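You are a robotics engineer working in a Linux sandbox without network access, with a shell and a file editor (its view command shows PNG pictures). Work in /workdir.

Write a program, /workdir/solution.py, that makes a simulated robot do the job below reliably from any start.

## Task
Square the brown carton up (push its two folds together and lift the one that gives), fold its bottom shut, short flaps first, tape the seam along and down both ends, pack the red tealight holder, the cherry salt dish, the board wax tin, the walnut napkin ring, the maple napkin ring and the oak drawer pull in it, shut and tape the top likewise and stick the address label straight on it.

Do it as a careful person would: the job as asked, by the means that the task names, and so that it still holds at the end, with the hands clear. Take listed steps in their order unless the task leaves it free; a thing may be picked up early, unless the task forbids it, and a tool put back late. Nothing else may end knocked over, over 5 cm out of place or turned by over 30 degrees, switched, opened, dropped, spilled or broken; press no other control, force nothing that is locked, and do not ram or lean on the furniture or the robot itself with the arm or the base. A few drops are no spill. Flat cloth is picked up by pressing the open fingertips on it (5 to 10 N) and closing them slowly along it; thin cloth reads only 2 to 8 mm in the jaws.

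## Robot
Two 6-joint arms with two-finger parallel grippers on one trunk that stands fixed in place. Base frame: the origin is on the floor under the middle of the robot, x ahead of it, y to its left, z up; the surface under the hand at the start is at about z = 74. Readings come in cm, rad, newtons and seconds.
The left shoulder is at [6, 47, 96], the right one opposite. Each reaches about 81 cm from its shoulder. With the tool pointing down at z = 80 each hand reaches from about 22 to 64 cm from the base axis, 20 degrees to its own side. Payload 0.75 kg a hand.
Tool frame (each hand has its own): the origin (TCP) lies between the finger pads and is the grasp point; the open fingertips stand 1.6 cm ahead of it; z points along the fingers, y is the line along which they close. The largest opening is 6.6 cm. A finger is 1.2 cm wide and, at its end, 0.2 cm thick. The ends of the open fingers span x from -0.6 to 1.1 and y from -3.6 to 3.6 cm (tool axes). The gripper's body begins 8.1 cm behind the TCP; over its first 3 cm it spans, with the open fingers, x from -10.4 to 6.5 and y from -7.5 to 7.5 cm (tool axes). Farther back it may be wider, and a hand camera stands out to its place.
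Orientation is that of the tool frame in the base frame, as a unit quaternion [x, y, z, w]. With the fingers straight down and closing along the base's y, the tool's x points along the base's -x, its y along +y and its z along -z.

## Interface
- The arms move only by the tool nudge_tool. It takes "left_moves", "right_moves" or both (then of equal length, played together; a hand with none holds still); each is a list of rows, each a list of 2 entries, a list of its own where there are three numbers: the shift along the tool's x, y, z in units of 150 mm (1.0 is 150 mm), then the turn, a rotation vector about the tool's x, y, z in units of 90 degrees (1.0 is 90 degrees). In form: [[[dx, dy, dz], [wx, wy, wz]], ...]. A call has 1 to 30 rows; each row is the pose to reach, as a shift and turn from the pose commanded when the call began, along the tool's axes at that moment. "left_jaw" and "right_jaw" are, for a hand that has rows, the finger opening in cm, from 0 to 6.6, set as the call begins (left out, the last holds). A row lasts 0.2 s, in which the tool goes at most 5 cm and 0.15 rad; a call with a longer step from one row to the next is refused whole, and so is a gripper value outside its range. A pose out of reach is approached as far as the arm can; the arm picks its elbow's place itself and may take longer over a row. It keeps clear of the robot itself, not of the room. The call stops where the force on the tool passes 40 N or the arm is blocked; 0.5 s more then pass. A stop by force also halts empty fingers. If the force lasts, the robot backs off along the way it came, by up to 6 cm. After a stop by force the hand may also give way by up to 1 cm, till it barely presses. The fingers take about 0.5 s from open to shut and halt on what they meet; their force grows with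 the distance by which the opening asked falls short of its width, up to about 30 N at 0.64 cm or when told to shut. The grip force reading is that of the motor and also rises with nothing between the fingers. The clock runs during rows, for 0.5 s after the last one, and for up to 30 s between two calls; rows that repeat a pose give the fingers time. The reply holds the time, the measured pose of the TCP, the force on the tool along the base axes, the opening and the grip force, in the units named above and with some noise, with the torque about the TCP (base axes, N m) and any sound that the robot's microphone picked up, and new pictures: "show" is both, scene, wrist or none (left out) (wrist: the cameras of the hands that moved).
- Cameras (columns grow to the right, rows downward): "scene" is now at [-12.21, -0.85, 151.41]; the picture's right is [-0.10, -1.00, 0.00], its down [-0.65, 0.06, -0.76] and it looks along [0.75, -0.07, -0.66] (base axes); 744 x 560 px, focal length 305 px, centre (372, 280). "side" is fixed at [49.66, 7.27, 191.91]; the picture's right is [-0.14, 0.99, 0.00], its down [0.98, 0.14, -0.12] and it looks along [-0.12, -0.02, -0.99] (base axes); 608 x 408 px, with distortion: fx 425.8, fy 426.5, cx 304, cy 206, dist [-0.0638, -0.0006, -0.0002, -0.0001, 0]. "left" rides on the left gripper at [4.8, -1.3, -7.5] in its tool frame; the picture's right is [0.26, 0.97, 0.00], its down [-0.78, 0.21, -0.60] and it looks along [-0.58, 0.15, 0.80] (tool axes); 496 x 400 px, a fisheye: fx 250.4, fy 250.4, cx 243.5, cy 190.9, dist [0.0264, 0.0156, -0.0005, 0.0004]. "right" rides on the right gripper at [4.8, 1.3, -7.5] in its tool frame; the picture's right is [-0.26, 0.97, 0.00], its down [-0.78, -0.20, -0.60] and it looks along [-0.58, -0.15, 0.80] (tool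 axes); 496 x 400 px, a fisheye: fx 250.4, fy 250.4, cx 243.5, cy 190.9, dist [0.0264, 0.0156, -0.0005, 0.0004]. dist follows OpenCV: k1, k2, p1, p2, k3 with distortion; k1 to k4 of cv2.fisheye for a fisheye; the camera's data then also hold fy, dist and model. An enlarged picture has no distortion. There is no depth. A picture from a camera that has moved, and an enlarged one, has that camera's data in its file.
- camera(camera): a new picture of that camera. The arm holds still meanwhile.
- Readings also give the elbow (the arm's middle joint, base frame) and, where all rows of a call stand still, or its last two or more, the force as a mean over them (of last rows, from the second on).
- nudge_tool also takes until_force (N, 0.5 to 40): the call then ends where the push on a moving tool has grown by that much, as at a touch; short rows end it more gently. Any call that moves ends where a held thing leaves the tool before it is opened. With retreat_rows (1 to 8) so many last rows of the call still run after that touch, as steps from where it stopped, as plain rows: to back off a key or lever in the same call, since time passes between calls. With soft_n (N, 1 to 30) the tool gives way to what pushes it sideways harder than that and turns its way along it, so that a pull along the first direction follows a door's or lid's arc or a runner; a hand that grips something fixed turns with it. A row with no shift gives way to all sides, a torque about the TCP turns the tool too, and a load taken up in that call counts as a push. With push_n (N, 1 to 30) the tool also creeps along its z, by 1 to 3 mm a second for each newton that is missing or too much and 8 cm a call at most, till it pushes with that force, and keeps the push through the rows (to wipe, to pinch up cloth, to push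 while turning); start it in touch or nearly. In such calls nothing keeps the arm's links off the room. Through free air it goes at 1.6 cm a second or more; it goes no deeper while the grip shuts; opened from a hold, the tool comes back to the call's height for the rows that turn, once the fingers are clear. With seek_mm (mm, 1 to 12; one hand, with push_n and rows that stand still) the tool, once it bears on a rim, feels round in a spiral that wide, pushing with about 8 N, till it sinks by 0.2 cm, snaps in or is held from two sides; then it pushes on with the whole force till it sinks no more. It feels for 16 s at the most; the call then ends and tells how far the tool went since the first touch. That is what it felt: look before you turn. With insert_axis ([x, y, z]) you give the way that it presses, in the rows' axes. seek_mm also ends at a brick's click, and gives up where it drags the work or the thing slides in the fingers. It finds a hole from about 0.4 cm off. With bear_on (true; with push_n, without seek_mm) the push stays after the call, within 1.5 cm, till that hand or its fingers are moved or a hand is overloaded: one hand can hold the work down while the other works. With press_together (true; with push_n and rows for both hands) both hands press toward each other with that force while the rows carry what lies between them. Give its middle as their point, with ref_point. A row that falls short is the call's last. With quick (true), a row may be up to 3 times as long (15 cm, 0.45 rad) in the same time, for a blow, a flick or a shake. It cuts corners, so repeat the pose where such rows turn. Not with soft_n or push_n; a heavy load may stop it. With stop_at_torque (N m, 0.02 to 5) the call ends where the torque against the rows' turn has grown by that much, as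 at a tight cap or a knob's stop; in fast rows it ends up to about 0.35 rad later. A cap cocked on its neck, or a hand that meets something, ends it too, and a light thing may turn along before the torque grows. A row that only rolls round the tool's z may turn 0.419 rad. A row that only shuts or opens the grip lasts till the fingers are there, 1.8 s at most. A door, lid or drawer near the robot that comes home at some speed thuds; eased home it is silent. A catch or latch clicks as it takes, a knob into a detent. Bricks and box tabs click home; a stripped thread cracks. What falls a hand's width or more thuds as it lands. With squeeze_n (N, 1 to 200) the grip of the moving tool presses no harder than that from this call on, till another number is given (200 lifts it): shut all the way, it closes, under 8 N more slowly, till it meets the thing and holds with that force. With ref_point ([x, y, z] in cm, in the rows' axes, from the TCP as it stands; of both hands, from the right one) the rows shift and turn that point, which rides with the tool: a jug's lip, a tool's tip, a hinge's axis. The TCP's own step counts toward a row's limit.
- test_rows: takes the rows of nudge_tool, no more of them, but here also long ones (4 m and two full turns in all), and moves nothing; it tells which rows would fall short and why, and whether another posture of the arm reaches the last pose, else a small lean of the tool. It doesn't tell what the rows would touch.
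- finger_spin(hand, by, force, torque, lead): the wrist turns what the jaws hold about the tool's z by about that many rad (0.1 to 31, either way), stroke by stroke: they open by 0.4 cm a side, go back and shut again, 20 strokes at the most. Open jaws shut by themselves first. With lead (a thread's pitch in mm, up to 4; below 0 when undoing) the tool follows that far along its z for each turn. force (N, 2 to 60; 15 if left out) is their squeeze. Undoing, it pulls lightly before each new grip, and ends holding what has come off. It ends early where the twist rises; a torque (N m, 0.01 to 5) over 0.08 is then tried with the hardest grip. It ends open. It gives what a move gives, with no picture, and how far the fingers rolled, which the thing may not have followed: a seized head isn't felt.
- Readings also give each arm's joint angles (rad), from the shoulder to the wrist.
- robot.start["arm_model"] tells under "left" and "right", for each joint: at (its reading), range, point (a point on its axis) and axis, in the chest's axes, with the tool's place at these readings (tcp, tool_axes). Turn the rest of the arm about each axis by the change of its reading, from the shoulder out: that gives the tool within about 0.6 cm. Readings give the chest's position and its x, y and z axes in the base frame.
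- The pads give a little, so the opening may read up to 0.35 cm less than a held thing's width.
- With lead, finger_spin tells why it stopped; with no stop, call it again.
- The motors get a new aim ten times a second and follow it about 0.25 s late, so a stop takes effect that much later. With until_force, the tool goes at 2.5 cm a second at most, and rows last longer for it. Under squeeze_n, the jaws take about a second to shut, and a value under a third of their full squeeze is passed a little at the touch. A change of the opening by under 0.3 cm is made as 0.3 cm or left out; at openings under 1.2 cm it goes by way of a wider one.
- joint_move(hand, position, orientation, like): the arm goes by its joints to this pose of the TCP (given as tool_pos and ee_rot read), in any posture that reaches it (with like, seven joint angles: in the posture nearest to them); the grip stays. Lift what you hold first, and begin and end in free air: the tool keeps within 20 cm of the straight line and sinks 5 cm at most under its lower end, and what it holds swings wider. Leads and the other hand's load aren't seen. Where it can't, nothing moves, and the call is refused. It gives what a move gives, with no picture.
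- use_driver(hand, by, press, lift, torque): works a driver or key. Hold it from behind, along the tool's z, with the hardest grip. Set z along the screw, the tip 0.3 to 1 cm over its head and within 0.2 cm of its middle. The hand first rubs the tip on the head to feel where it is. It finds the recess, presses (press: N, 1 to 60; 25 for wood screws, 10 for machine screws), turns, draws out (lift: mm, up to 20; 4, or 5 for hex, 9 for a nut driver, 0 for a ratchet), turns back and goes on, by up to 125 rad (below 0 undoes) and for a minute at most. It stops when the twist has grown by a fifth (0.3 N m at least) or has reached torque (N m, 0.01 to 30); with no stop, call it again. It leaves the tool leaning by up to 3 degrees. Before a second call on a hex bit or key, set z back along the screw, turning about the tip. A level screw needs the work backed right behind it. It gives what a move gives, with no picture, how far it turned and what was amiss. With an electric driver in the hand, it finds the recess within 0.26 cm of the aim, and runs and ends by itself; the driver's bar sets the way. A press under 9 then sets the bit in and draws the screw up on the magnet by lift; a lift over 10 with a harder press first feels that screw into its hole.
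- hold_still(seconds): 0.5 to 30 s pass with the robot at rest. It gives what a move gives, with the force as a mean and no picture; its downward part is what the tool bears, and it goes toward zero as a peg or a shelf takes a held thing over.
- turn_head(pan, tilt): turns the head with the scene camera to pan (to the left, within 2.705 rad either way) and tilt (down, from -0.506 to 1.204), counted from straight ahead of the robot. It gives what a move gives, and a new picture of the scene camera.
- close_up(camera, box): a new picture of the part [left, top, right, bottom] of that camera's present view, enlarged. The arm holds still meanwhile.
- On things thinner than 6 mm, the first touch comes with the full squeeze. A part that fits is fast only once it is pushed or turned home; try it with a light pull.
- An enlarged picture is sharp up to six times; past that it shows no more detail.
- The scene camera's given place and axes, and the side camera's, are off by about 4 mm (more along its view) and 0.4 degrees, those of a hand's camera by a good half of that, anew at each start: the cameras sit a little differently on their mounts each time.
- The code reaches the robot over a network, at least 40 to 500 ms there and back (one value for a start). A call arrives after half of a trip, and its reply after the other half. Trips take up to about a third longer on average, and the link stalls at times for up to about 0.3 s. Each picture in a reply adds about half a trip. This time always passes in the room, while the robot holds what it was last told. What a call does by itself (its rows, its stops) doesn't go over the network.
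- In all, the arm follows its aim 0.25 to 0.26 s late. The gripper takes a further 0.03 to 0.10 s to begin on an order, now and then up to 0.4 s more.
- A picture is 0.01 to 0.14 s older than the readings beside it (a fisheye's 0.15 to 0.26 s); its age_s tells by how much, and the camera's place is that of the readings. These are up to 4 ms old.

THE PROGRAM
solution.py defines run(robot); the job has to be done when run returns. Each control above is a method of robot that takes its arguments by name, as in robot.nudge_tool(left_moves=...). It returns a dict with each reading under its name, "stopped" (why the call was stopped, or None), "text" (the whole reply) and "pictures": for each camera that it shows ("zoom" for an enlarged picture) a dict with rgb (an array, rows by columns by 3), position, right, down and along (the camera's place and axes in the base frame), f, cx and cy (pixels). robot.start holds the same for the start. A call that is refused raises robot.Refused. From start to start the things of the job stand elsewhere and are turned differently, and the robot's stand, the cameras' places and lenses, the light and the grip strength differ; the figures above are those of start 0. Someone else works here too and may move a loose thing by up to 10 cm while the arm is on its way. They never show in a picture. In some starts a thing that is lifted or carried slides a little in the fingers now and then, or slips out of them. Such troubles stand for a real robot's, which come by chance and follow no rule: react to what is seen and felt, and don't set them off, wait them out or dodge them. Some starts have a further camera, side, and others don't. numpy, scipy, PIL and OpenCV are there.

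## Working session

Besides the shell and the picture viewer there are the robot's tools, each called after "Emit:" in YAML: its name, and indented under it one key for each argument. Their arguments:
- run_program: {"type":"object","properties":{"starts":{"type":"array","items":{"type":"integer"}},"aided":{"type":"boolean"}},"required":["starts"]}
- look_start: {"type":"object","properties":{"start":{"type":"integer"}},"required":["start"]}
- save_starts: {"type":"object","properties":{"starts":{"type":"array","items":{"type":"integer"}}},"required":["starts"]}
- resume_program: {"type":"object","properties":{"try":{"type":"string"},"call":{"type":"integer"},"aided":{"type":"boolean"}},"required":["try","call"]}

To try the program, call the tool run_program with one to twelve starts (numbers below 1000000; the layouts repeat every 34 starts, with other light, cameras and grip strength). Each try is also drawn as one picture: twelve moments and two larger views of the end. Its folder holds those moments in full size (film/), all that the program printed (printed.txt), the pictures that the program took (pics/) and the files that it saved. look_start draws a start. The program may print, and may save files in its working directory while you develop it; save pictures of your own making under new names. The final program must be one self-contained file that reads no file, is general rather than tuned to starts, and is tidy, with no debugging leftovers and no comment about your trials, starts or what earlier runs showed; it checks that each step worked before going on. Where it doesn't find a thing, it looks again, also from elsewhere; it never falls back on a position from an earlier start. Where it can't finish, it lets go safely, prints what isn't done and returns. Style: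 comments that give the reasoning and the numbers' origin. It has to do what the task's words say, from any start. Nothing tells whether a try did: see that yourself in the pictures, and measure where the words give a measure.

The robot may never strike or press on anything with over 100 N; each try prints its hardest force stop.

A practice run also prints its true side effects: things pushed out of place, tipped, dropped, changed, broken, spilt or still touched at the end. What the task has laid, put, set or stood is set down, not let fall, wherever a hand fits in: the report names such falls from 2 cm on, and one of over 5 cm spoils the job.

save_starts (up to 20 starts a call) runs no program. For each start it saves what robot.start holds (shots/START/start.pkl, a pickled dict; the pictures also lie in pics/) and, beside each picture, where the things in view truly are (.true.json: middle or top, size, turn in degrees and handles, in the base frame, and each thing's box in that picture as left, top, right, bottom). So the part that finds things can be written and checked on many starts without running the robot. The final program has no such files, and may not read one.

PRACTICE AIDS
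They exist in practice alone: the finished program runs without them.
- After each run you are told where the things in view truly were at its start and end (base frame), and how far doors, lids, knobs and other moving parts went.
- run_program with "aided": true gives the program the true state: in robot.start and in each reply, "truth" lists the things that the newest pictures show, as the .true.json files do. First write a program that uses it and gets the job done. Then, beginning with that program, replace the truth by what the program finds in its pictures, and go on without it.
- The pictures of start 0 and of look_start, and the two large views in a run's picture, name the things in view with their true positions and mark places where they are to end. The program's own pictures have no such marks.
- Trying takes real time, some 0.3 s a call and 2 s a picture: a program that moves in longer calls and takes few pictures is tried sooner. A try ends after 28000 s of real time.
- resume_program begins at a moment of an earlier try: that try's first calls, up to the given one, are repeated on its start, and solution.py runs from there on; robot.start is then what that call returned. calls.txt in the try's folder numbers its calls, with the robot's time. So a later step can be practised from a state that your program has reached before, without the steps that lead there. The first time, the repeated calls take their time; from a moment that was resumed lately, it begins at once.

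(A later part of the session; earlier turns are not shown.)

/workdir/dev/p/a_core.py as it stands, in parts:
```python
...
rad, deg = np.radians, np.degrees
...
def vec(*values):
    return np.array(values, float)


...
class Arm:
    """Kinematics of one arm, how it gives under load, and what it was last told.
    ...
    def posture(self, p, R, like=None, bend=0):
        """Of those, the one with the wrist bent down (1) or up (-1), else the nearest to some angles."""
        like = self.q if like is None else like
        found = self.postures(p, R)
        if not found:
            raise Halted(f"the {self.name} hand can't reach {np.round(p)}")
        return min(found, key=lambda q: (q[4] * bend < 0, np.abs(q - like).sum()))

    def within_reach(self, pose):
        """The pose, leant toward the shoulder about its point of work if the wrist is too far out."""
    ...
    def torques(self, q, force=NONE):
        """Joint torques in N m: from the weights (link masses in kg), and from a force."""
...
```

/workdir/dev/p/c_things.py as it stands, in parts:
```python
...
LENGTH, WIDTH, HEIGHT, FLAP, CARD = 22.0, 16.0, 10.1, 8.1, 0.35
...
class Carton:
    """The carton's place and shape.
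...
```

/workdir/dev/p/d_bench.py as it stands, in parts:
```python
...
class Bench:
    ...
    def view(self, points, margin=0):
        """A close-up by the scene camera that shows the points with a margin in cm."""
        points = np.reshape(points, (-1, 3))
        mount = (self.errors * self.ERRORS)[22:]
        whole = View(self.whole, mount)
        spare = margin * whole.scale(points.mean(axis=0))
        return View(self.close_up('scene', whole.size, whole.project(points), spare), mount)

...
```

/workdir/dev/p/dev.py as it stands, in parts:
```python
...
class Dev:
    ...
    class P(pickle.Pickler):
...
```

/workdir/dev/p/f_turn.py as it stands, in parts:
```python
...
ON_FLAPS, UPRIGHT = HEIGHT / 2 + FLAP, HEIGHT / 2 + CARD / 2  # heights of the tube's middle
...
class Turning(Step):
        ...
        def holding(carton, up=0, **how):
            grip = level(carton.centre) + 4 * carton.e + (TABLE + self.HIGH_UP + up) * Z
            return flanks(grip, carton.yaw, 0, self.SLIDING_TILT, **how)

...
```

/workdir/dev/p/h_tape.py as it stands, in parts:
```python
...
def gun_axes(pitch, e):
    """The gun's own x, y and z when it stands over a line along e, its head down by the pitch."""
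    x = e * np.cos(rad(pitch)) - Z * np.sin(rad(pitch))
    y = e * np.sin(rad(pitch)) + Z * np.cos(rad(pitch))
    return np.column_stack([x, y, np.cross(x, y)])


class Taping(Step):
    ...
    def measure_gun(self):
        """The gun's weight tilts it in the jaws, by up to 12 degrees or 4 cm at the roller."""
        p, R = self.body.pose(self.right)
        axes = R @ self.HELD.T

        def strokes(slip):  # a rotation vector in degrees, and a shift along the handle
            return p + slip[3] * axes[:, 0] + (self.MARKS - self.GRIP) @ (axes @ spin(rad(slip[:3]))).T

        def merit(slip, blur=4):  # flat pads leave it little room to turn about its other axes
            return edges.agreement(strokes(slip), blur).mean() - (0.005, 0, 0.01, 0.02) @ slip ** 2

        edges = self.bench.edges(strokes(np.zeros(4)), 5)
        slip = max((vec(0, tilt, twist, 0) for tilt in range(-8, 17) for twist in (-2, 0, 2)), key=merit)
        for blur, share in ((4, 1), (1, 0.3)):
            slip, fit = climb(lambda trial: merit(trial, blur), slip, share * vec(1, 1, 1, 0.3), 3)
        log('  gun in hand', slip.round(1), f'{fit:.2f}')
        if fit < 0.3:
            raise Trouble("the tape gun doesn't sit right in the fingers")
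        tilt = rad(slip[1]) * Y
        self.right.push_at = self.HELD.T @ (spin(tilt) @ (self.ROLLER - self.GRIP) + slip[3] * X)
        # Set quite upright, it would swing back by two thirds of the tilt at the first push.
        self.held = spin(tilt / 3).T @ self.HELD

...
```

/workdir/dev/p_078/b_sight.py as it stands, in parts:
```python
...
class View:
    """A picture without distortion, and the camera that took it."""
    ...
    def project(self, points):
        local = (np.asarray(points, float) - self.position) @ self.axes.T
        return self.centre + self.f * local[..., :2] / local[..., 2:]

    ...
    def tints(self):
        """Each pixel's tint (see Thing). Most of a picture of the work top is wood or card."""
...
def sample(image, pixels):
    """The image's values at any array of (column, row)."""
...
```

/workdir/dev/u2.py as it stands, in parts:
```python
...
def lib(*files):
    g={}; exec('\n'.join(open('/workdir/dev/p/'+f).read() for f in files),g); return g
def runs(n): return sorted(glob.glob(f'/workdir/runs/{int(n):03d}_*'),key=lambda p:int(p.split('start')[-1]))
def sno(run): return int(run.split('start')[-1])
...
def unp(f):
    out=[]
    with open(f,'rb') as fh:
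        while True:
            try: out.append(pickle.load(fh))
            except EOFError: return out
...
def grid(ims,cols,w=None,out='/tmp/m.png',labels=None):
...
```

View /tmp/m.png

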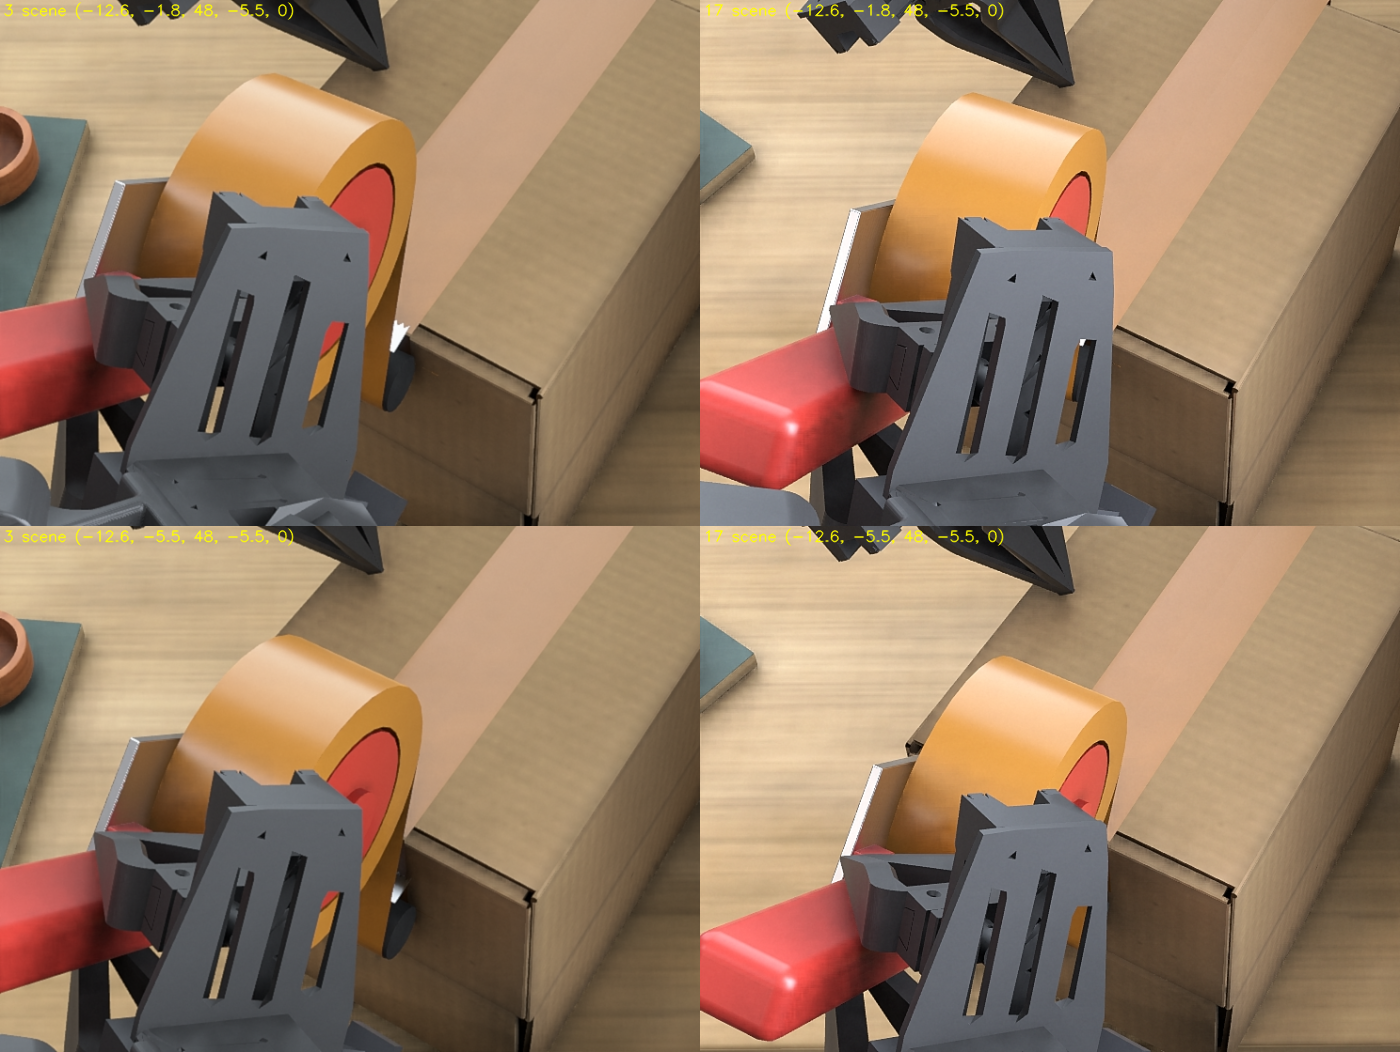

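```bash
cd /workdir/dev; cat > /tmp/t.py <<'E'
import sys; sys.path.insert(0,'/workdir/dev')
from u2 import *
g=lib('a_core.py','b_sight.py','c_things.py','d_bench.py','e_square.py','f_turn.py','g_fold.py','h_tape.py','i_pack.py'); globals().update(g)
arm=Arm('right',-1); arm.q=np.zeros(6)
T=object.__new__(Taping); T.right=arm; T.held=T.HELD
arm.load=[(-0.42*9.81*Z,T.HELD.T@(T.WEIGHT-T.GRIP))]; arm.push_at=T.HELD.T@(T.ROLLER-T.GRIP)
for h in (ON_FLAPS,UPRIGHT):
  for pl in ((36,0,-30),(35,-1.2,-30),(36,-2,-27),(37,1,-30),(38,-4,-28)):
    c=Carton([*pl,90]+[0]*8,h); o=[]
    for along,up,pitch,F in ((12.6,-5,105,5.5),(12.6,-.8,105,5.5),(-9.4,2.6,70,0),(-14,2.3,58,0),(-12.6,-1.8,48,-5.5),(-12.6,-1.8,42,-5.5),(-12.6,-1.8,38,-5.5),(-12.6,-1.8,34,-5.5),(-12.6,-5.5,38,-5.5),(-12.6,-5.5,38,0)):
        pose=T.holding(c.top+along*c.e+up*Z,gun_axes(pitch,c.e),F*c.e); P=arm.within_reach(pose); q=arm.posture(*P[:2],bend=1)
        w,f=arm.torques(q,pose[2]); o.append(f'{w[1]:.1f}{f[1]:+.1f}'+('*' if P is not pose else ' ')+f'{deg(min((q-arm.LOW).min(),(arm.HIGH-q).min())):.0f}')
    print(round(h),pl,' | '.join(o))
E
python3 /tmp/t.py
```

```text
13 (36, 0, -30) 10.3-0.2 46 | 10.2-0.1 48 | 9.0+0.0 59 | 9.9+0.0 50 | 10.2-0.1 45 | 10.5-0.1 41 | 10.7-0.1 38 | 10.8-0.1 36 | 10.7-0.2 36 | 10.7+0.0 36
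13 (35, -1.2, -30) 9.9-0.2 49 | 9.9-0.1 51 | 8.6+0.0 62 | 9.5+0.0 52 | 9.9-0.1 47 | 10.2-0.1 43 | 10.4-0.1 40 | 10.6-0.1 38 | 10.5-0.2 38 | 10.5+0.0 38
13 (36, -2, -27) 10.4-0.2 45 | 10.3-0.1 46 | 8.3+0.0 65 | 9.0+0.0 57 | 9.3-0.1 52 | 9.6-0.1 49 | 9.8-0.1 46 | 10.0-0.1 43 | 9.9-0.2 43 | 9.9+0.0 43
13 (37, 1, -30) 10.6-0.2 44 | 10.6-0.1 45 | 9.3+0.0 57 | 10.1+0.0 48 | 10.4-0.1 43 | 10.7-0.1 39 | 10.9-0.1 36 | 11.1-0.1 34 | 11.0-0.2 34 | 11.0+0.0 34
13 (38, -4, -28) 10.5-0.2 44 | 10.4-0.1 45 | 8.0+0.0 68 | 8.7+0.0 60 | 9.0-0.1 55 | 9.3-0.1 51 | 9.4-0.1 49 | 9.6-0.1 46 | 9.5-0.2 46 | 9.5+0.0 46
5 (36, 0, -30) 10.5-0.4 42 | 10.4-0.3 45 | 9.1+0.0 57 | 9.9+0.0 48 | 10.4-0.4 40 | 10.7-0.4 36 | 10.8-0.4 33 | 11.0-0.4 30 | 11.0-0.5 29 | 11.0+0.0 29
5 (35, -1.2, -30) 10.1-0.5 44 | 10.0-0.3 47 | 8.7+0.0 60 | 9.6+0.0 50 | 10.1-0.4 42 | 10.4-0.4 38 | 10.6-0.4 35 | 10.8-0.4 32 | 10.7-0.5 31 | 10.7+0.0 31
5 (36, -2, -27) 10.5-0.5 40 | 10.4-0.4 43 | 8.4+0.0 63 | 9.1+0.0 54 | 9.6-0.3 47 | 9.8-0.4 43 | 10.0-0.4 40 | 10.2-0.4 37 | 10.2-0.5 36 | 10.2+0.0 36
5 (37, 1, -30) 10.8-0.4 39 | 10.7-0.3 42 | 9.4+0.0 55 | 10.2+0.0 46 | 10.6-0.3 38 | 10.9-0.4 34 | 11.1-0.4 31 | 11.2-0.4 28 | 11.2-0.5 28 | 11.2+0.0 28
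5 (38, -4, -28) 10.6-0.5 39 | 10.5-0.4 42 | 8.2+0.0 65 | 8.8+0.0 57 | 9.2-0.3 49 | 9.5-0.3 45 | 9.7-0.4 42 | 9.9-0.4 39 | 9.8-0.5 38 | 9.8+0.0 38
```

```bash
cd /workdir; sed -n '/== pack/,/== tape2/p' runs/083_start12/log.txt | grep -E 'roller|gun in|RETRY' | sed 's/ f90 b90//; s/ C .*//' | cut -c1-150 | head -48; echo; dev/LL 083 'gun in hand|\(8.3, 1.35|\(1.5, 1.35|\(-9.4, 1.35, 72, 0, 8' 150 | sed 's/ f9.*//; s/ lag.* w / w /; s/, 1.35.*8)//' | paste -sd' ' | sed 's/####/\n/g; s/gun in hand/\n  G/g' | sed 's/roller//g; s/rigid [^ ]*//g; s/  */ /g'
```

```text
  [336] stands: roller 43.0,-24.6,-0.5 rigid 43.7,-29.1,-0.9 p69 lean 18 lag 0.1,0.0,0.3 w 2.17 
  gun in hand [-0.1 11.8  0.2  0.1] 0.61
  [339] (14.1, -5, 94, 0, 0): roller 13.7,0.2,-5.0 rigid 13.5,-0.3,-5.2 p95 lean 9 lag -0.1,-0.0,-0.3 w 2.17 
  [340] (12.6, -5, 105, 0, 0): roller 12.7,0.5,-4.9 rigid 12.2,-0.2,-4.9 p105 lean 9 lag 0.1,-0.0,-0.1 w 2.17 
  [341] (12.6, -5, 105, 5.5, 0): roller 12.8,0.8,-4.9 rigid 10.1,0.4,-3.5 p106 lean 8 lag 0.2,-0.5,-0.1 w 2.35 rip
  [342] (12.6, -3, 105, 5.5, 0): roller 12.8,1.2,-3.0 rigid 10.0,0.8,-1.6 p105 lean 9 lag 0.1,-0.5,-0.1 w 2.38 rip
  [343] (12.6, -0.8, 105, 5.5, 0): roller 12.8,1.2,-0.9 rigid 9.9,1.0,0.6 p105 lean 8 lag 0.1,-0.4,-0.2 w 2.38 rip
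  [346] (8.3, 2.6, 90, 0, 0): roller 8.4,0.7,1.6 rigid 7.8,-0.0,2.3 p90 lean 10 lag 0.0,0.0,-0.4 w 2.17 
  [347] (8.3, 1.35, 90, 0, 8): roller 8.4,0.8,1.6 rigid 8.5,0.5,2.1 p91 lean 10 lag 0.3,0.1,0.8 w 2.2 rip
  [348] (6.5, 1.35, 88, 0, 8): roller 8.0,0.6,1.7 rigid 7.9,-0.8,2.1 p86 lean 12 lag 0.4,-0.5,0.8 w 2.2 
  [352] (1.5, 1.35, 83, 0, 8): roller 2.6,1.6,1.7 rigid 2.2,-0.3,2.1 p81 lean 14 lag 0.3,-0.4,0.7 w 2.17 rip,rip
  [353] (-4, 1.35, 77, 0, 8): roller -3.1,2.1,1.8 rigid -3.7,-0.3,2.0 p76 lean 15 lag 0.3,-0.2,0.5 w 2.17 rip
  [356] (-9.4, 1.35, 72, 0, 8): roller -8.5,2.5,1.7 rigid -9.2,-0.1,2.0 p71 lean 16 lag 0.7,-0.1,0.5 w 2.17 snap
  [357] (-14, 2.3, 58, 0, 0): roller -13.9,2.2,2.2 rigid -14.4,-0.5,2.4 p58 lean 16 lag -0.0,-0.0,0.0 w 2.17 
  [358] (-12.6, -1.8, 48, 0, 0): roller -13.0,2.1,-2.2 rigid -13.4,-0.4,-1.9 p48 lean 16 lag -0.4,0.1,-0.2 w 2.17 
  [361] (-12.6, -1.8, 48, -5.5, 0): roller -12.6,0.9,-2.4 rigid -11.0,-0.4,-0.1 p49 lean 13 lag -0.4,-0.1,-0.0 w 2.41 
  [364] (-12.6, -5.5, 48, -5.5, 0): roller -12.7,0.5,-5.7 rigid -11.2,0.8,-3.1 p47 lean 11 lag -0.8,0.3,0.3 w 2.44 
  [367] (-14.6, -4, 55, 0, 0): roller -17.0,-0.4,-6.0 rigid -15.2,-0.7,-4.3 p63 lean 9 lag -0.1,0.1,-0.3 w 2.38 
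  [368] (-16, 7, 75, 0, 0): roller -17.9,-0.0,5.6 rigid -16.5,-0.5,6.6 p80 lean 10 lag -0.0,0.1,-0.4 w 2.29 
  [369] away: roller -13.3,-19.9,7.0 rigid -11.9,-20.4,8.1 p75 lean 10 lag 0.2,-0.2,0.0 w 2.29 
RETRY [385] tape is missing on the seam and the near end ['seal', 'run', 'inspect']
  [408] stands: roller 43.2,-25.5,-0.6 rigid 43.7,-29.9,-1.0 p68 lean 17 lag -0.0,0.1,0.3 w 2.17 
  gun in hand [ 0.  11.5 -0.3 -0. ] 0.62
  [411] (14.1, -5, 94, 0, 0): roller 13.9,-0.3,-5.3 rigid 13.5,-0.6,-5.2 p94 lean 8 lag -0.1,-0.2,-0.3 w 2.17 
  [412] (12.6, -5, 105, 0, 0): roller 12.6,-0.2,-4.9 rigid 12.2,-0.4,-5.0 p105 lean 8 lag 0.1,-0.2,-0.1 w 2.17 
  [413] (12.6, -5, 105, 5.5, 0): roller 12.8,0.5,-5.2 rigid 10.1,0.5,-3.7 p105 lean 7 lag 0.3,-0.5,-0.2 w 2.35 rip
  [414] (12.6, -3, 105, 5.5, 0): roller 12.7,0.7,-3.2 rigid 10.0,0.6,-1.6 p105 lean 7 lag 0.2,-0.5,-0.1 w 2.38 snap,rip
  [415] (12.6, -0.8, 105, 5.5, 0): roller 12.8,0.9,-1.0 rigid 9.9,0.7,0.6 p105 lean 7 lag 0.1,-0.4,-0.1 w 2.38 rip
  [418] (8.3, 2.6, 90, 0, 0): roller 8.4,0.3,1.9 rigid 7.7,-0.2,2.3 p89 lean 8 lag -0.0,-0.1,-0.4 w 2.17 
  [419] (8.3, 1.35, 90, 0, 8): roller 8.8,0.2,1.6 rigid 8.6,0.2,1.8 p88 lean 8 lag 0.1,0.1,0.5 w 2.2 rip
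  [420] (6.5, 1.35, 88, 0, 8): roller 7.7,-0.2,1.6 rigid 7.6,-0.7,1.8 p86 lean 9 lag 0.2,-0.4,0.5 w 2.17 
  [424] (1.5, 1.35, 83, 0, 8): roller 2.1,0.1,1.6 rigid 1.7,-0.5,1.9 p81 lean 9 lag -0.0,-0.4,0.4 w 2.17 rip,rip
  [425] (-4, 1.35, 77, 0, 8): roller -3.6,0.3,1.6 rigid -3.9,-0.4,1.8 p77 lean 9 lag 0.3,-0.4,0.4 w 2.17 rip,rip
  [428] (-9.4, 1.35, 72, 0, 8): roller -9.3,0.6,1.6 rigid -9.8,0.2,1.8 p72 lean 9 lag 0.4,-0.1,0.5 w 2.17 rip,rip
  [429] (-14, 2.3, 58, 0, 0): roller -13.8,0.6,2.4 rigid -14.4,0.1,2.6 p57 lean 9 lag 0.1,0.1,0.2 w 2.17 
  [430] (-12.6, -1.8, 48, 0, 0): roller -12.8,0.4,-2.1 rigid -13.3,-0.2,-1.9 p48 lean 9 lag -0.1,0.2,-0.1 w 2.17 
  [433] (-12.6, -1.8, 48, -5.5, 0): roller -12.7,-0.2,-2.3 rigid -11.2,0.0,-0.3 p48 lean 7 lag -0.4,0.1,-0.2 w 2.41 
  [436] (-12.6, -5.5, 48, -5.5, 0): roller -12.7,-1.1,-5.6 rigid -10.8,0.6,-3.3 p48 lean 4 lag -0.4,0.2,0.1 w 2.49 rip,snap
  [439] (-14.6, -4, 55, 0, 0): roller -17.4,-1.2,-5.5 rigid -15.4,-0.4,-4.1 p63 lean 5 lag -0.2,0.1,-0.1 w 2.41 
  [440] (-16, 7, 75, 0, 0): roller -16.8,0.2,6.2 rigid -16.6,-0.2,6.9 p77 lean 8 lag -0.0,0.1,-0.2 w 2.2 
  [441] away: roller -11.7,-19.4,7.2 rigid -12.5,-19.8,8.0 p69 lean 8 lag 0.3,0.2,-0.1 w 2.17 


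 runs/083_start3 
 G [-0.5 4.3 0.4 -0. ] 0.75 [162] (8.3: 9.1,0.1,1.4 p87 lean 3 w 2.16 rip [167] (1.5: 2.2,0.2,1.4 p82 lean 3 w 2.16 rip,rip [171] (-9.4: -9.2,0.3,1.4 p73 lean 2 w 2.16 rip,rip 
 runs/083_start4 
 G [-0.3 9. 0.6 0. ] 0.65 [139] (8.3: 8.6,0.2,1.5 p88 lean 7 w 2.18 rip [144] (1.5: 2.1,0.2,1.5 p82 lean 7 w 2.17 rip,rip [148] (-9.4: -9.5,0.3,1.5 p74 lean 7 w 2.17 rip,rip 
 G [-0.4 9.7 0.4 0.4] 0.60 [342] (8.3: 8.8,0.2,1.5 p88 lean 7 w 2.18 rip [347] (1.5: 1.8,0.1,1.6 p82 lean 7 w 2.18 rip,rip [351] (-9.4: -9.5,0.1,1.5 p73 lean 6 w 2.18 rip,rip 
 runs/083_start12 
 G [ 0. 12. 1.1 0.4] 0.62 [152] (8.3: 9.0,0.1,1.6 p88 lean 9 w 2.17 rip [157] (1.5: 2.2,-0.4,1.5 p81 lean 8 w 2.17 rip,rip [161] (-9.4: -9.6,0.8,1.6 p73 lean 9 w 2.17 rip,rip 
 G [-0.1 11.8 0.2 0.1] 0.61 [347] (8.3: 8.4,0.8,1.6 p91 lean 10 w 2.2 rip [352] (1.5: 2.6,1.6,1.7 p81 lean 14 w 2.17 rip,rip [356] (-9.4: -8.5,2.5,1.7 p71 lean 16 w 2.17 snap 
 G [ 0. 11.5 -0.3 -0. ] 0.62 [419] (8.3: 8.8,0.2,1.6 p88 lean 8 w 2.2 rip [424] (1.5: 2.1,0.1,1.6 p81 lean 9 w 2.17 rip,rip [428] (-9.4: -9.3,0.6,1.6 p72 lean 9 w 2.17 rip,rip 
 runs/083_start15 
 G [-0.3 9.5 -0.1 -0.1] 0.71 [152] (8.3: 8.7,-0.2,1.5 p88 lean 7 w 2.18 rip [157] (1.5: 2.2,0.3,1.5 p82 lean 7 w 2.18 rip,rip [161] (-9.4: -8.9,-0.0,1.5 p73 lean 5 w 2.18 rip,rip 
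 runs/083_start17 
 G [-0.3 8. 0.6 0.2] 0.63 [156] (8.3: 8.9,0.8,1.6 p88 lean 8 w 2.16 rip [161] (1.5: 1.8,0.9,1.6 p83 lean 8 w 2.16 rip,rip [165] (-9.4: -9.5,1.2,1.6 p74 lean 8 w 2.16 rip,rip 
 G [-0.4 2.9 0.2 0. ] 0.66 [350] (8.3: 9.0,0.4,1.5 p88 lean 3 w 2.19 rip [355] (1.5: 1.8,-0.4,1.4 p83 lean 1 w 2.16 rip,rip [359] (-9.4: -9.9,0.1,1.4 p74 lean 1 w 2.16 rip,rip 
 runs/083_start21 
 G [-0.1 8.5 0.2 0.2] 0.63 [158] (8.3: 8.8,0.7,1.5 p88 lean 8 w 2.18 rip [163] (1.5: 2.0,0.5,1.5 p82 lean 7 w 2.18 rip,rip [167] (-9.4: -9.7,0.7,1.5 p74 lean 7 w 2.18 rip,rip 
 G [-0.1 3.8 0.5 0. ] 0.63 [376] (8.3: 8.9,0.3,1.5 p88 lean 3 w 2.18 rip [381] (1.5: 1.7,-0.2,1.4 p83 lean 2 w 2.18 rip,rip [385] (-9.4: -9.7,0.1,1.5 p74 lean 2 w 2.18 rip,rip 
 runs/083_start24 
 G [-0.4 2.4 0.7 0.1] 0.66 [152] (8.3: 8.9,0.6,1.4 p87 lean 3 w 2.17 rip [157] (1.5: 2.3,0.3,1.4 p81 lean 3 w 2.17 rip,rip [161] (-9.4: -9.3,0.9,1.4 p73 lean 3 w 2.17 rip,rip 
 G [0. 3.2 1. 0.7] 0.63 [349] (8.3: 9.4,0.5,1.4 p87 lean 3 w 2.17 rip [354] (1.5: 2.2,0.0,1.4 p82 lean 3 w 2.17 rip,rip [358] (-9.4: -9.6,0.4,1.4 p73 lean 3 w 2.17 rip,rip 
 runs/083_start26 
 G [-0.2 3.4 0.2 -0.1] 0.74 [152] (8.3: 8.7,0.3,1.5 p88 lean 4 w 2.18 rip [157] (1.5: 2.2,0.4,1.5 p82 lean 3 w 2.17 rip,rip [161] (-9.4: -9.1,0.6,1.5 p73 lean 3 w 2.17 rip,rip 
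 G [-0.4 4. 0.7 0. ] 0.74 [225] (8.3: 8.9,0.3,1.5 p88 lean 4 w 2.18 rip [230] (1.5: 1.9,0.5,1.5 p83 lean 4 w 2.17 rip,rip [234] (-9.4: -9.6,0.6,1.5 p74 lean 3 w 2.17 rip,rip 
 G [-0.1 3.8 0.6 0. ] 0.68 [305] (8.3: 8.7,0.3,1.5 p89 lean 4 w 2.18 rip [310] (1.5: 2.0,0.2,1.5 p83 lean 4 w 2.17 rip,rip [314] (-9.4: -9.6,0.5,1.5 p74 lean 3 w 2.17 rip,rip
```

```bash
cd /workdir/dev; cat > /tmp/v.py <<'E'
import sys; sys.path.insert(0,'/workdir/dev')
from u2 import *
g=lib('a_core.py','b_sight.py','c_things.py'); globals().update(g)
vs=[v for r in runs(83)+runs(81)+runs(80) if os.path.exists(r+'/views.pkl') for v in [dict(x,run=sno(r)) for x in unp(r+'/views.pkl')] if v['tag']=='taped']
ims=[];lab=[]
for v in vs:
    V=View(v); c=Carton(*v['carton']); pts=c.top+np.linspace(-10.4,10.4,12)[:,None]*c.e
    def band(a,b,im): return sample(im,V.project(pts[:,None]+np.linspace(a,b,7)[:,None]*c.n)).mean(axis=1)
    T=V.tints(); mid=band(-1.5,1.5,T); l,r=band(3.3,4.5,T),band(-4.5,-3.3,T); d=mid-(l+r)/2
    rgb=band(-1.5,1.5,V.rgb)[[1,10]].round().astype(int).tolist(); card=band(3.3,4.5,V.rgb)[[1,10]].round().astype(int).tolist()
    print(v['run'],v['step'],rgb,card,'rg',(100*d[[1,5,10],0]).round(),'bg',(100*d[[1,5,10],1]).round(),'g',(100*d[[1,5,10],2]).round(),'l-r',(100*(l-r)[5]).round())
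    if v['run'] in (26,24,12,3) : ims.append(v['rgb']); lab.append(f"{v['run']} {v['step']}")
grid(ims[:8],4,380,labels=lab)
E
python3 /tmp/v.py
```

```text
3 tape1 [[220, 175, 132], [203, 167, 136]] [[187, 161, 124], [170, 146, 110]] rg [7. 6. 4.] bg [-2.  3.  7.] g [ 6. 11. 13.] l-r [ 0. -0. -0.]
4 tape1 [[205, 169, 130], [177, 150, 123]] [[175, 159, 130], [153, 139, 110]] rg [10.  8.  6.] bg [-6. -0.  3.] g [3. 6. 8.] l-r [ 0. -0. -2.]
4 tape2 [[197, 164, 126], [170, 143, 116]] [[177, 162, 132], [150, 135, 108]] rg [9. 8. 6.] bg [-5.  1.  2.] g [1. 4. 8.] l-r [ 0. -0. -2.]
12 tape1 [[252, 201, 140], [239, 195, 151]] [[228, 199, 154], [209, 182, 139]] rg [9. 8. 6.] bg [-10.  -5.   1.] g [-1.  2.  6.] l-r [ 1. -0. -4.]
12 tape2 [[209, 182, 140], [232, 189, 145]] [[230, 201, 155], [205, 178, 135]] rg [0. 0. 7.] bg [-0.  1.  1.] g [-10.  -6.   6.] l-r [ 0.  0. -5.]
12 tape2 [[246, 195, 136], [233, 189, 146]] [[229, 200, 154], [205, 178, 135]] rg [9. 8. 7.] bg [-9. -4.  1.] g [-3. -0.  6.] l-r [ 0. -0. -5.]
15 tape1 [[225, 172, 121], [215, 169, 132]] [[196, 165, 127], [183, 153, 117]] rg [9. 8. 6.] bg [-9. -3.  2.] g [2. 4. 8.] l-r [ 0. -1. -4.]
17 tape1 [[241, 188, 141], [210, 169, 138]] [[207, 177, 140], [181, 154, 118]] rg [9. 7. 6.] bg [-5.  1.  5.] g [ 4.  7. 10.] l-r [ 0. -1. -2.]
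17 tape2 [[233, 182, 137], [199, 158, 125]] [[211, 181, 143], [176, 150, 116]] rg [9. 7. 7.] bg [-5.  1.  2.] g [1. 5. 8.] l-r [ 0. -0. -3.]
21 tape1 [[233, 188, 136], [222, 185, 148]] [[205, 181, 143], [191, 169, 131]] rg [9. 7. 6.] bg [-8. -2.  3.] g [2. 4. 8.] l-r [ 0. -1. -2.]
21 tape2 [[227, 182, 132], [216, 178, 141]] [[209, 185, 144], [190, 167, 130]] rg [9. 8. 6.] bg [-7. -2.  2.] g [-2.  2.  7.] l-r [ 0. -0. -6.]
24 tape1 [[238, 196, 159], [213, 180, 154]] [[204, 181, 149], [177, 158, 126]] rg [7. 6. 5.] bg [-2.  3.  6.] g [ 6. 10. 13.] l-r [ 0. -1. -0.]
24 tape2 [[231, 192, 158], [209, 178, 152]] [[204, 182, 149], [176, 157, 126]] rg [7. 5. 4.] bg [0. 5. 6.] g [ 6. 10. 13.] l-r [0. 1. 2.]
26 tape1 [[255, 230, 167], [255, 213, 170]] [[254, 222, 175], [224, 195, 151]] rg [-0. -1.  4.] bg [-8. -3.  3.] g [0. 3. 8.] l-r [ 0. -0. -4.]
26 tape1 [[255, 230, 167], [254, 212, 170]] [[253, 221, 174], [223, 195, 150]] rg [ 0. -1.  4.] bg [-8. -3.  3.] g [0. 3. 8.] l-r [ 1. -0. -4.]
26 tape1 [[255, 230, 167], [255, 212, 170]] [[253, 221, 174], [224, 195, 151]] rg [-0. -1.  4.] bg [-8. -3.  3.] g [1. 3. 8.] l-r [ 1. -0. -4.]
```

View /tmp/m.png

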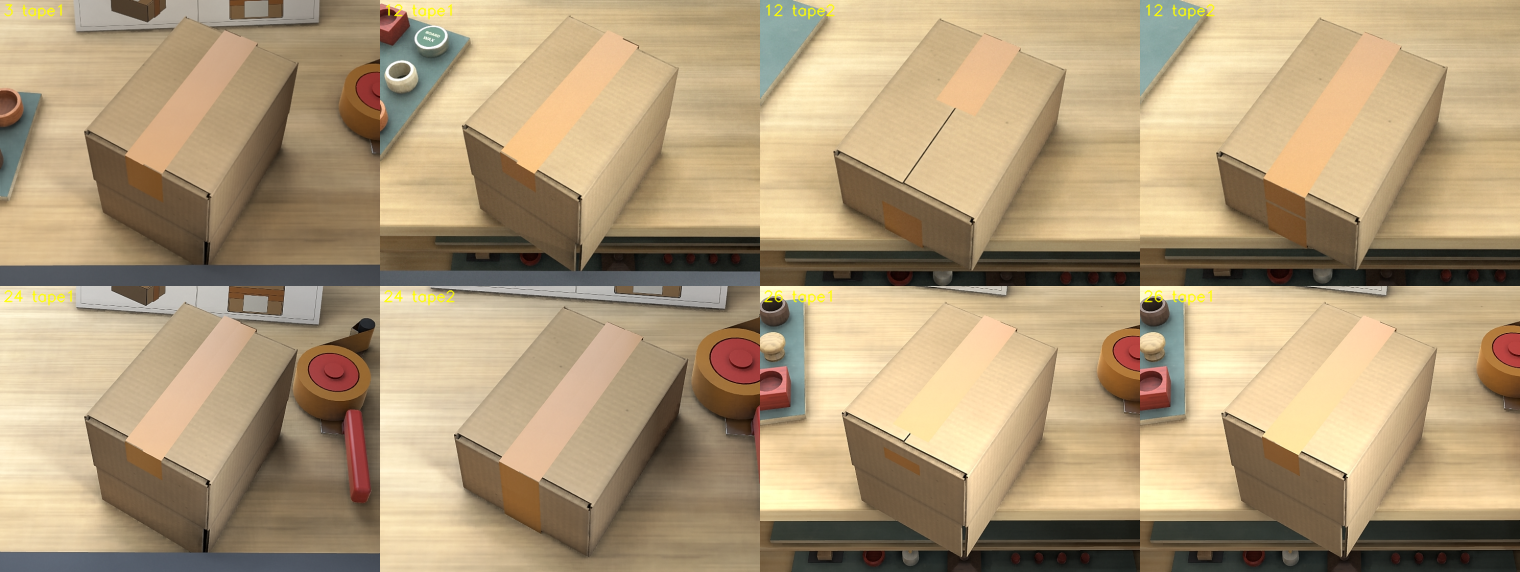

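```bash
cd /workdir/dev; cat > /tmp/v.py <<'E'
import sys; sys.path.insert(0,'/workdir/dev')
from u2 import *
g=lib('a_core.py','b_sight.py','c_things.py'); globals().update(g)
al=[v for r in runs(83)+runs(81)+runs(80) if os.path.exists(r+'/views.pkl') for v in [dict(x,run=sno(r)) for x in unp(r+'/views.pkl')]]
fars=[v for v in al if v['tag']=='far leg']; vs=[v for v in al if v['tag']=='taped']
for f,v in zip(fars,vs):
    V=View(v); F=View(f); c=Carton(*v['carton'])
    def across(view,pts,a,b,n=7): return sample(view.tints(),view.project(pts[...,None,:]+np.linspace(a,b,n)[:,None]*c.n))
    pts=c.top+(np.linspace(-10.2,10.2,12)[:,None]+np.linspace(-.3,.3,5))[...,None]*c.e
    gr=across(V,pts,-1.2,1.2,49)[...,2].mean(axis=1); dark=np.median(gr,axis=1)-gr.min(axis=1)
    end,down=(LENGTH/2+CARD)*c.e,vec(1.2,3.1,5)[:,None]*Z
    def rb(view,p):
        m=[(across(view,p,a,b)@vec(1,-1,0)).mean(axis=1) for a,b in((-1.5,1.5),(3.3,4.5),(-4.5,-3.3))]; return (100*(m[0]-np.maximum(m[1],m[2]))).round().astype(int)
    print(v['run'],v['step'],(100*dark).round().astype(int),rb(F,c.top+end-down),rb(V,c.top-end-down))
E
python3 /tmp/v.py
```

```text
3 tape1 [0 0 0 1 1 1 1 1 1 1 1 2] [63 62 63] [46 44 44]
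4 tape1 [1 1 1 1 1 1 1 1 2 2 3 3] [62 63 61] [43 41 -1]
4 tape2 [0 1 1 1 2 1 2 2 2 2 3 3] [61 58 55] [39 37 41]
12 tape1 [0 1 1 0 1 1 1 0 0 0 0 1] [65 65 68] [34 34 -1]
12 tape2 [78 75 76 73 64 68  0  1  0  1  1  0] [65 60 56] [-3 -3 35]
12 tape2 [1 0 0 0 0 0 0 0 0 0 1 1] [65 61 56] [39 36 36]
15 tape1 [0 0 0 0 0 0 0 0 0 1 1 1] [65 65 65] [45 44 -1]
17 tape1 [0 1 0 0 0 1 1 1 1 1 2 2] [65 66 69] [53 51 -1]
17 tape2 [0 0 1 1 1 1 1 2 3 3 3 3] [66 62 56] [37 35 38]
21 tape1 [1 0 0 1 0 0 0 0 0 0 0 0] [65 64 64] [40 40 -1]
21 tape2 [0 0 0 1 0 0 0 0 0 0 0 1] [64 63 60] [35 34 38]
24 tape1 [0 0 0 1 1 1 1 1 1 2 3 3] [62 58 62] [45 44  0]
24 tape2 [1 0 1 1 1 1 1 1 2 2 2 3] [58 57 57] [45 43 45]
26 tape1 [86  0  0  0  0  0  1  0  0  1  1  2] [65 65 65] [-1 46 -1]
26 tape1 [1 0 0 0 0 0 1 1 0 0 1 1] [65 65 65] [45 43  0]
26 tape1 [1 0 0 0 0 0 0 0 1 1 1 1] [65 64 65] [45 43 -1]
```

```bash
cd /workdir/dev; sed -i 's/vec(1.2,3.1,5)\[:,None\]/np.arange(0.4,6.3,.25)[:,None]/; s/print(v\[.run.\].*/print(v["run"],v["step"][-1],*rb(F,c.top+end-down)\/\/10,"|",*rb(V,c.top-end-down))/' /tmp/v.py; python3 /tmp/v.py
```

```text
3 1 6 6 6 6 6 6 6 6 6 6 6 6 6 6 6 6 6 6 6 6 6 6 6 5 | 52 49 48 47 46 45 45 45 45 44 44 44 44 44 44 44 44 44 44 44 44 42 31 11
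4 1 6 6 6 6 6 6 6 6 6 6 6 6 6 6 6 6 6 6 6 6 6 5 0 0 | 49 46 44 43 42 41 42 41 42 42 42 41 41 41 35 16 1 -1 -1 -1 0 -1 -1 -1
4 2 6 6 6 6 6 6 6 5 5 5 5 5 5 5 5 5 5 5 5 5 5 4 0 0 | 46 41 40 39 37 37 38 37 38 37 37 37 37 37 28 7 6 28 40 41 41 43 42 41
12 1 6 6 6 6 6 6 6 6 6 6 6 6 6 6 6 6 6 6 6 6 6 5 0 0 | 35 35 35 34 34 34 34 34 34 34 33 34 34 32 21 6 -1 -1 -1 -1 -1 0 0 0
12 2 7 6 6 6 6 6 6 6 6 6 6 6 5 5 5 5 5 5 5 5 5 2 0 3 | -2 -2 -3 -3 -3 -3 -3 -3 -3 -3 -3 -3 -3 -3 -2 -1 6 26 34 35 35 35 34 34
12 2 7 6 6 6 6 6 6 6 6 6 6 6 5 5 5 5 5 5 5 5 5 5 5 5 | 45 41 40 39 39 38 38 37 36 37 37 36 37 37 28 8 4 24 35 36 37 37 36 37
15 1 7 7 6 6 6 6 6 6 6 6 6 6 6 6 6 6 6 6 6 6 6 6 6 5 | 52 46 45 45 45 44 44 44 44 44 43 44 44 44 39 21 3 -1 -1 -1 -1 -1 -2 -1
17 1 6 6 6 6 6 6 6 6 6 6 6 6 6 6 6 6 6 6 7 6 6 6 2 0 | 54 54 52 53 52 51 52 52 52 51 51 51 51 51 45 19 1 -1 -1 -1 -1 -1 -1 -1
17 2 6 6 6 6 6 6 6 6 6 6 6 6 6 5 5 5 5 5 5 5 5 5 0 0 | 45 39 39 38 37 37 36 36 36 36 35 35 35 35 35 35 36 38 38 38 38 38 39 39
21 1 7 6 6 6 6 6 6 6 6 6 6 6 6 6 6 6 6 6 6 6 6 6 3 0 | 43 40 40 40 40 39 39 40 39 40 40 40 40 37 22 4 -1 -1 -1 -1 -1 -1 -1 -1
21 2 7 6 6 6 6 6 6 6 6 6 6 6 6 6 6 6 6 5 6 6 6 5 1 0 | 41 36 36 36 35 34 34 34 34 34 35 34 34 33 24 7 6 25 37 38 38 38 38 39
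24 1 6 6 6 6 6 6 6 6 5 5 5 5 5 6 6 6 6 6 6 6 6 6 4 0 | 50 47 46 45 44 44 44 44 43 43 44 44 44 44 41 25 5 0 0 0 -1 -1 -1 -1
24 2 6 6 6 5 6 5 5 5 5 5 5 5 5 5 5 5 5 5 5 5 5 5 5 1 | 52 50 46 45 44 44 43 43 43 43 43 43 43 43 43 43 43 43 44 45 45 45 45 45
26 1 7 6 6 6 6 6 6 6 6 6 6 6 6 6 6 6 6 6 6 6 6 6 6 4 | -2 -1 -1 -1 -1 -1 7 33 46 46 46 46 45 44 34 9 0 -1 -1 -1 -1 -1 -1 -1
26 1 7 6 6 6 6 6 6 6 6 6 6 6 6 6 6 6 6 6 6 6 6 6 6 2 | 54 45 45 45 44 43 43 44 43 43 43 43 43 43 39 16 1 -1 -1 0 -1 -1 -1 -1
26 1 7 6 6 6 6 6 6 6 6 6 6 6 6 6 6 6 6 6 6 6 6 6 6 1 | 54 45 45 45 44 44 44 44 43 43 43 43 43 43 39 17 1 -1 -1 -1 -1 -1 -1 -1
```

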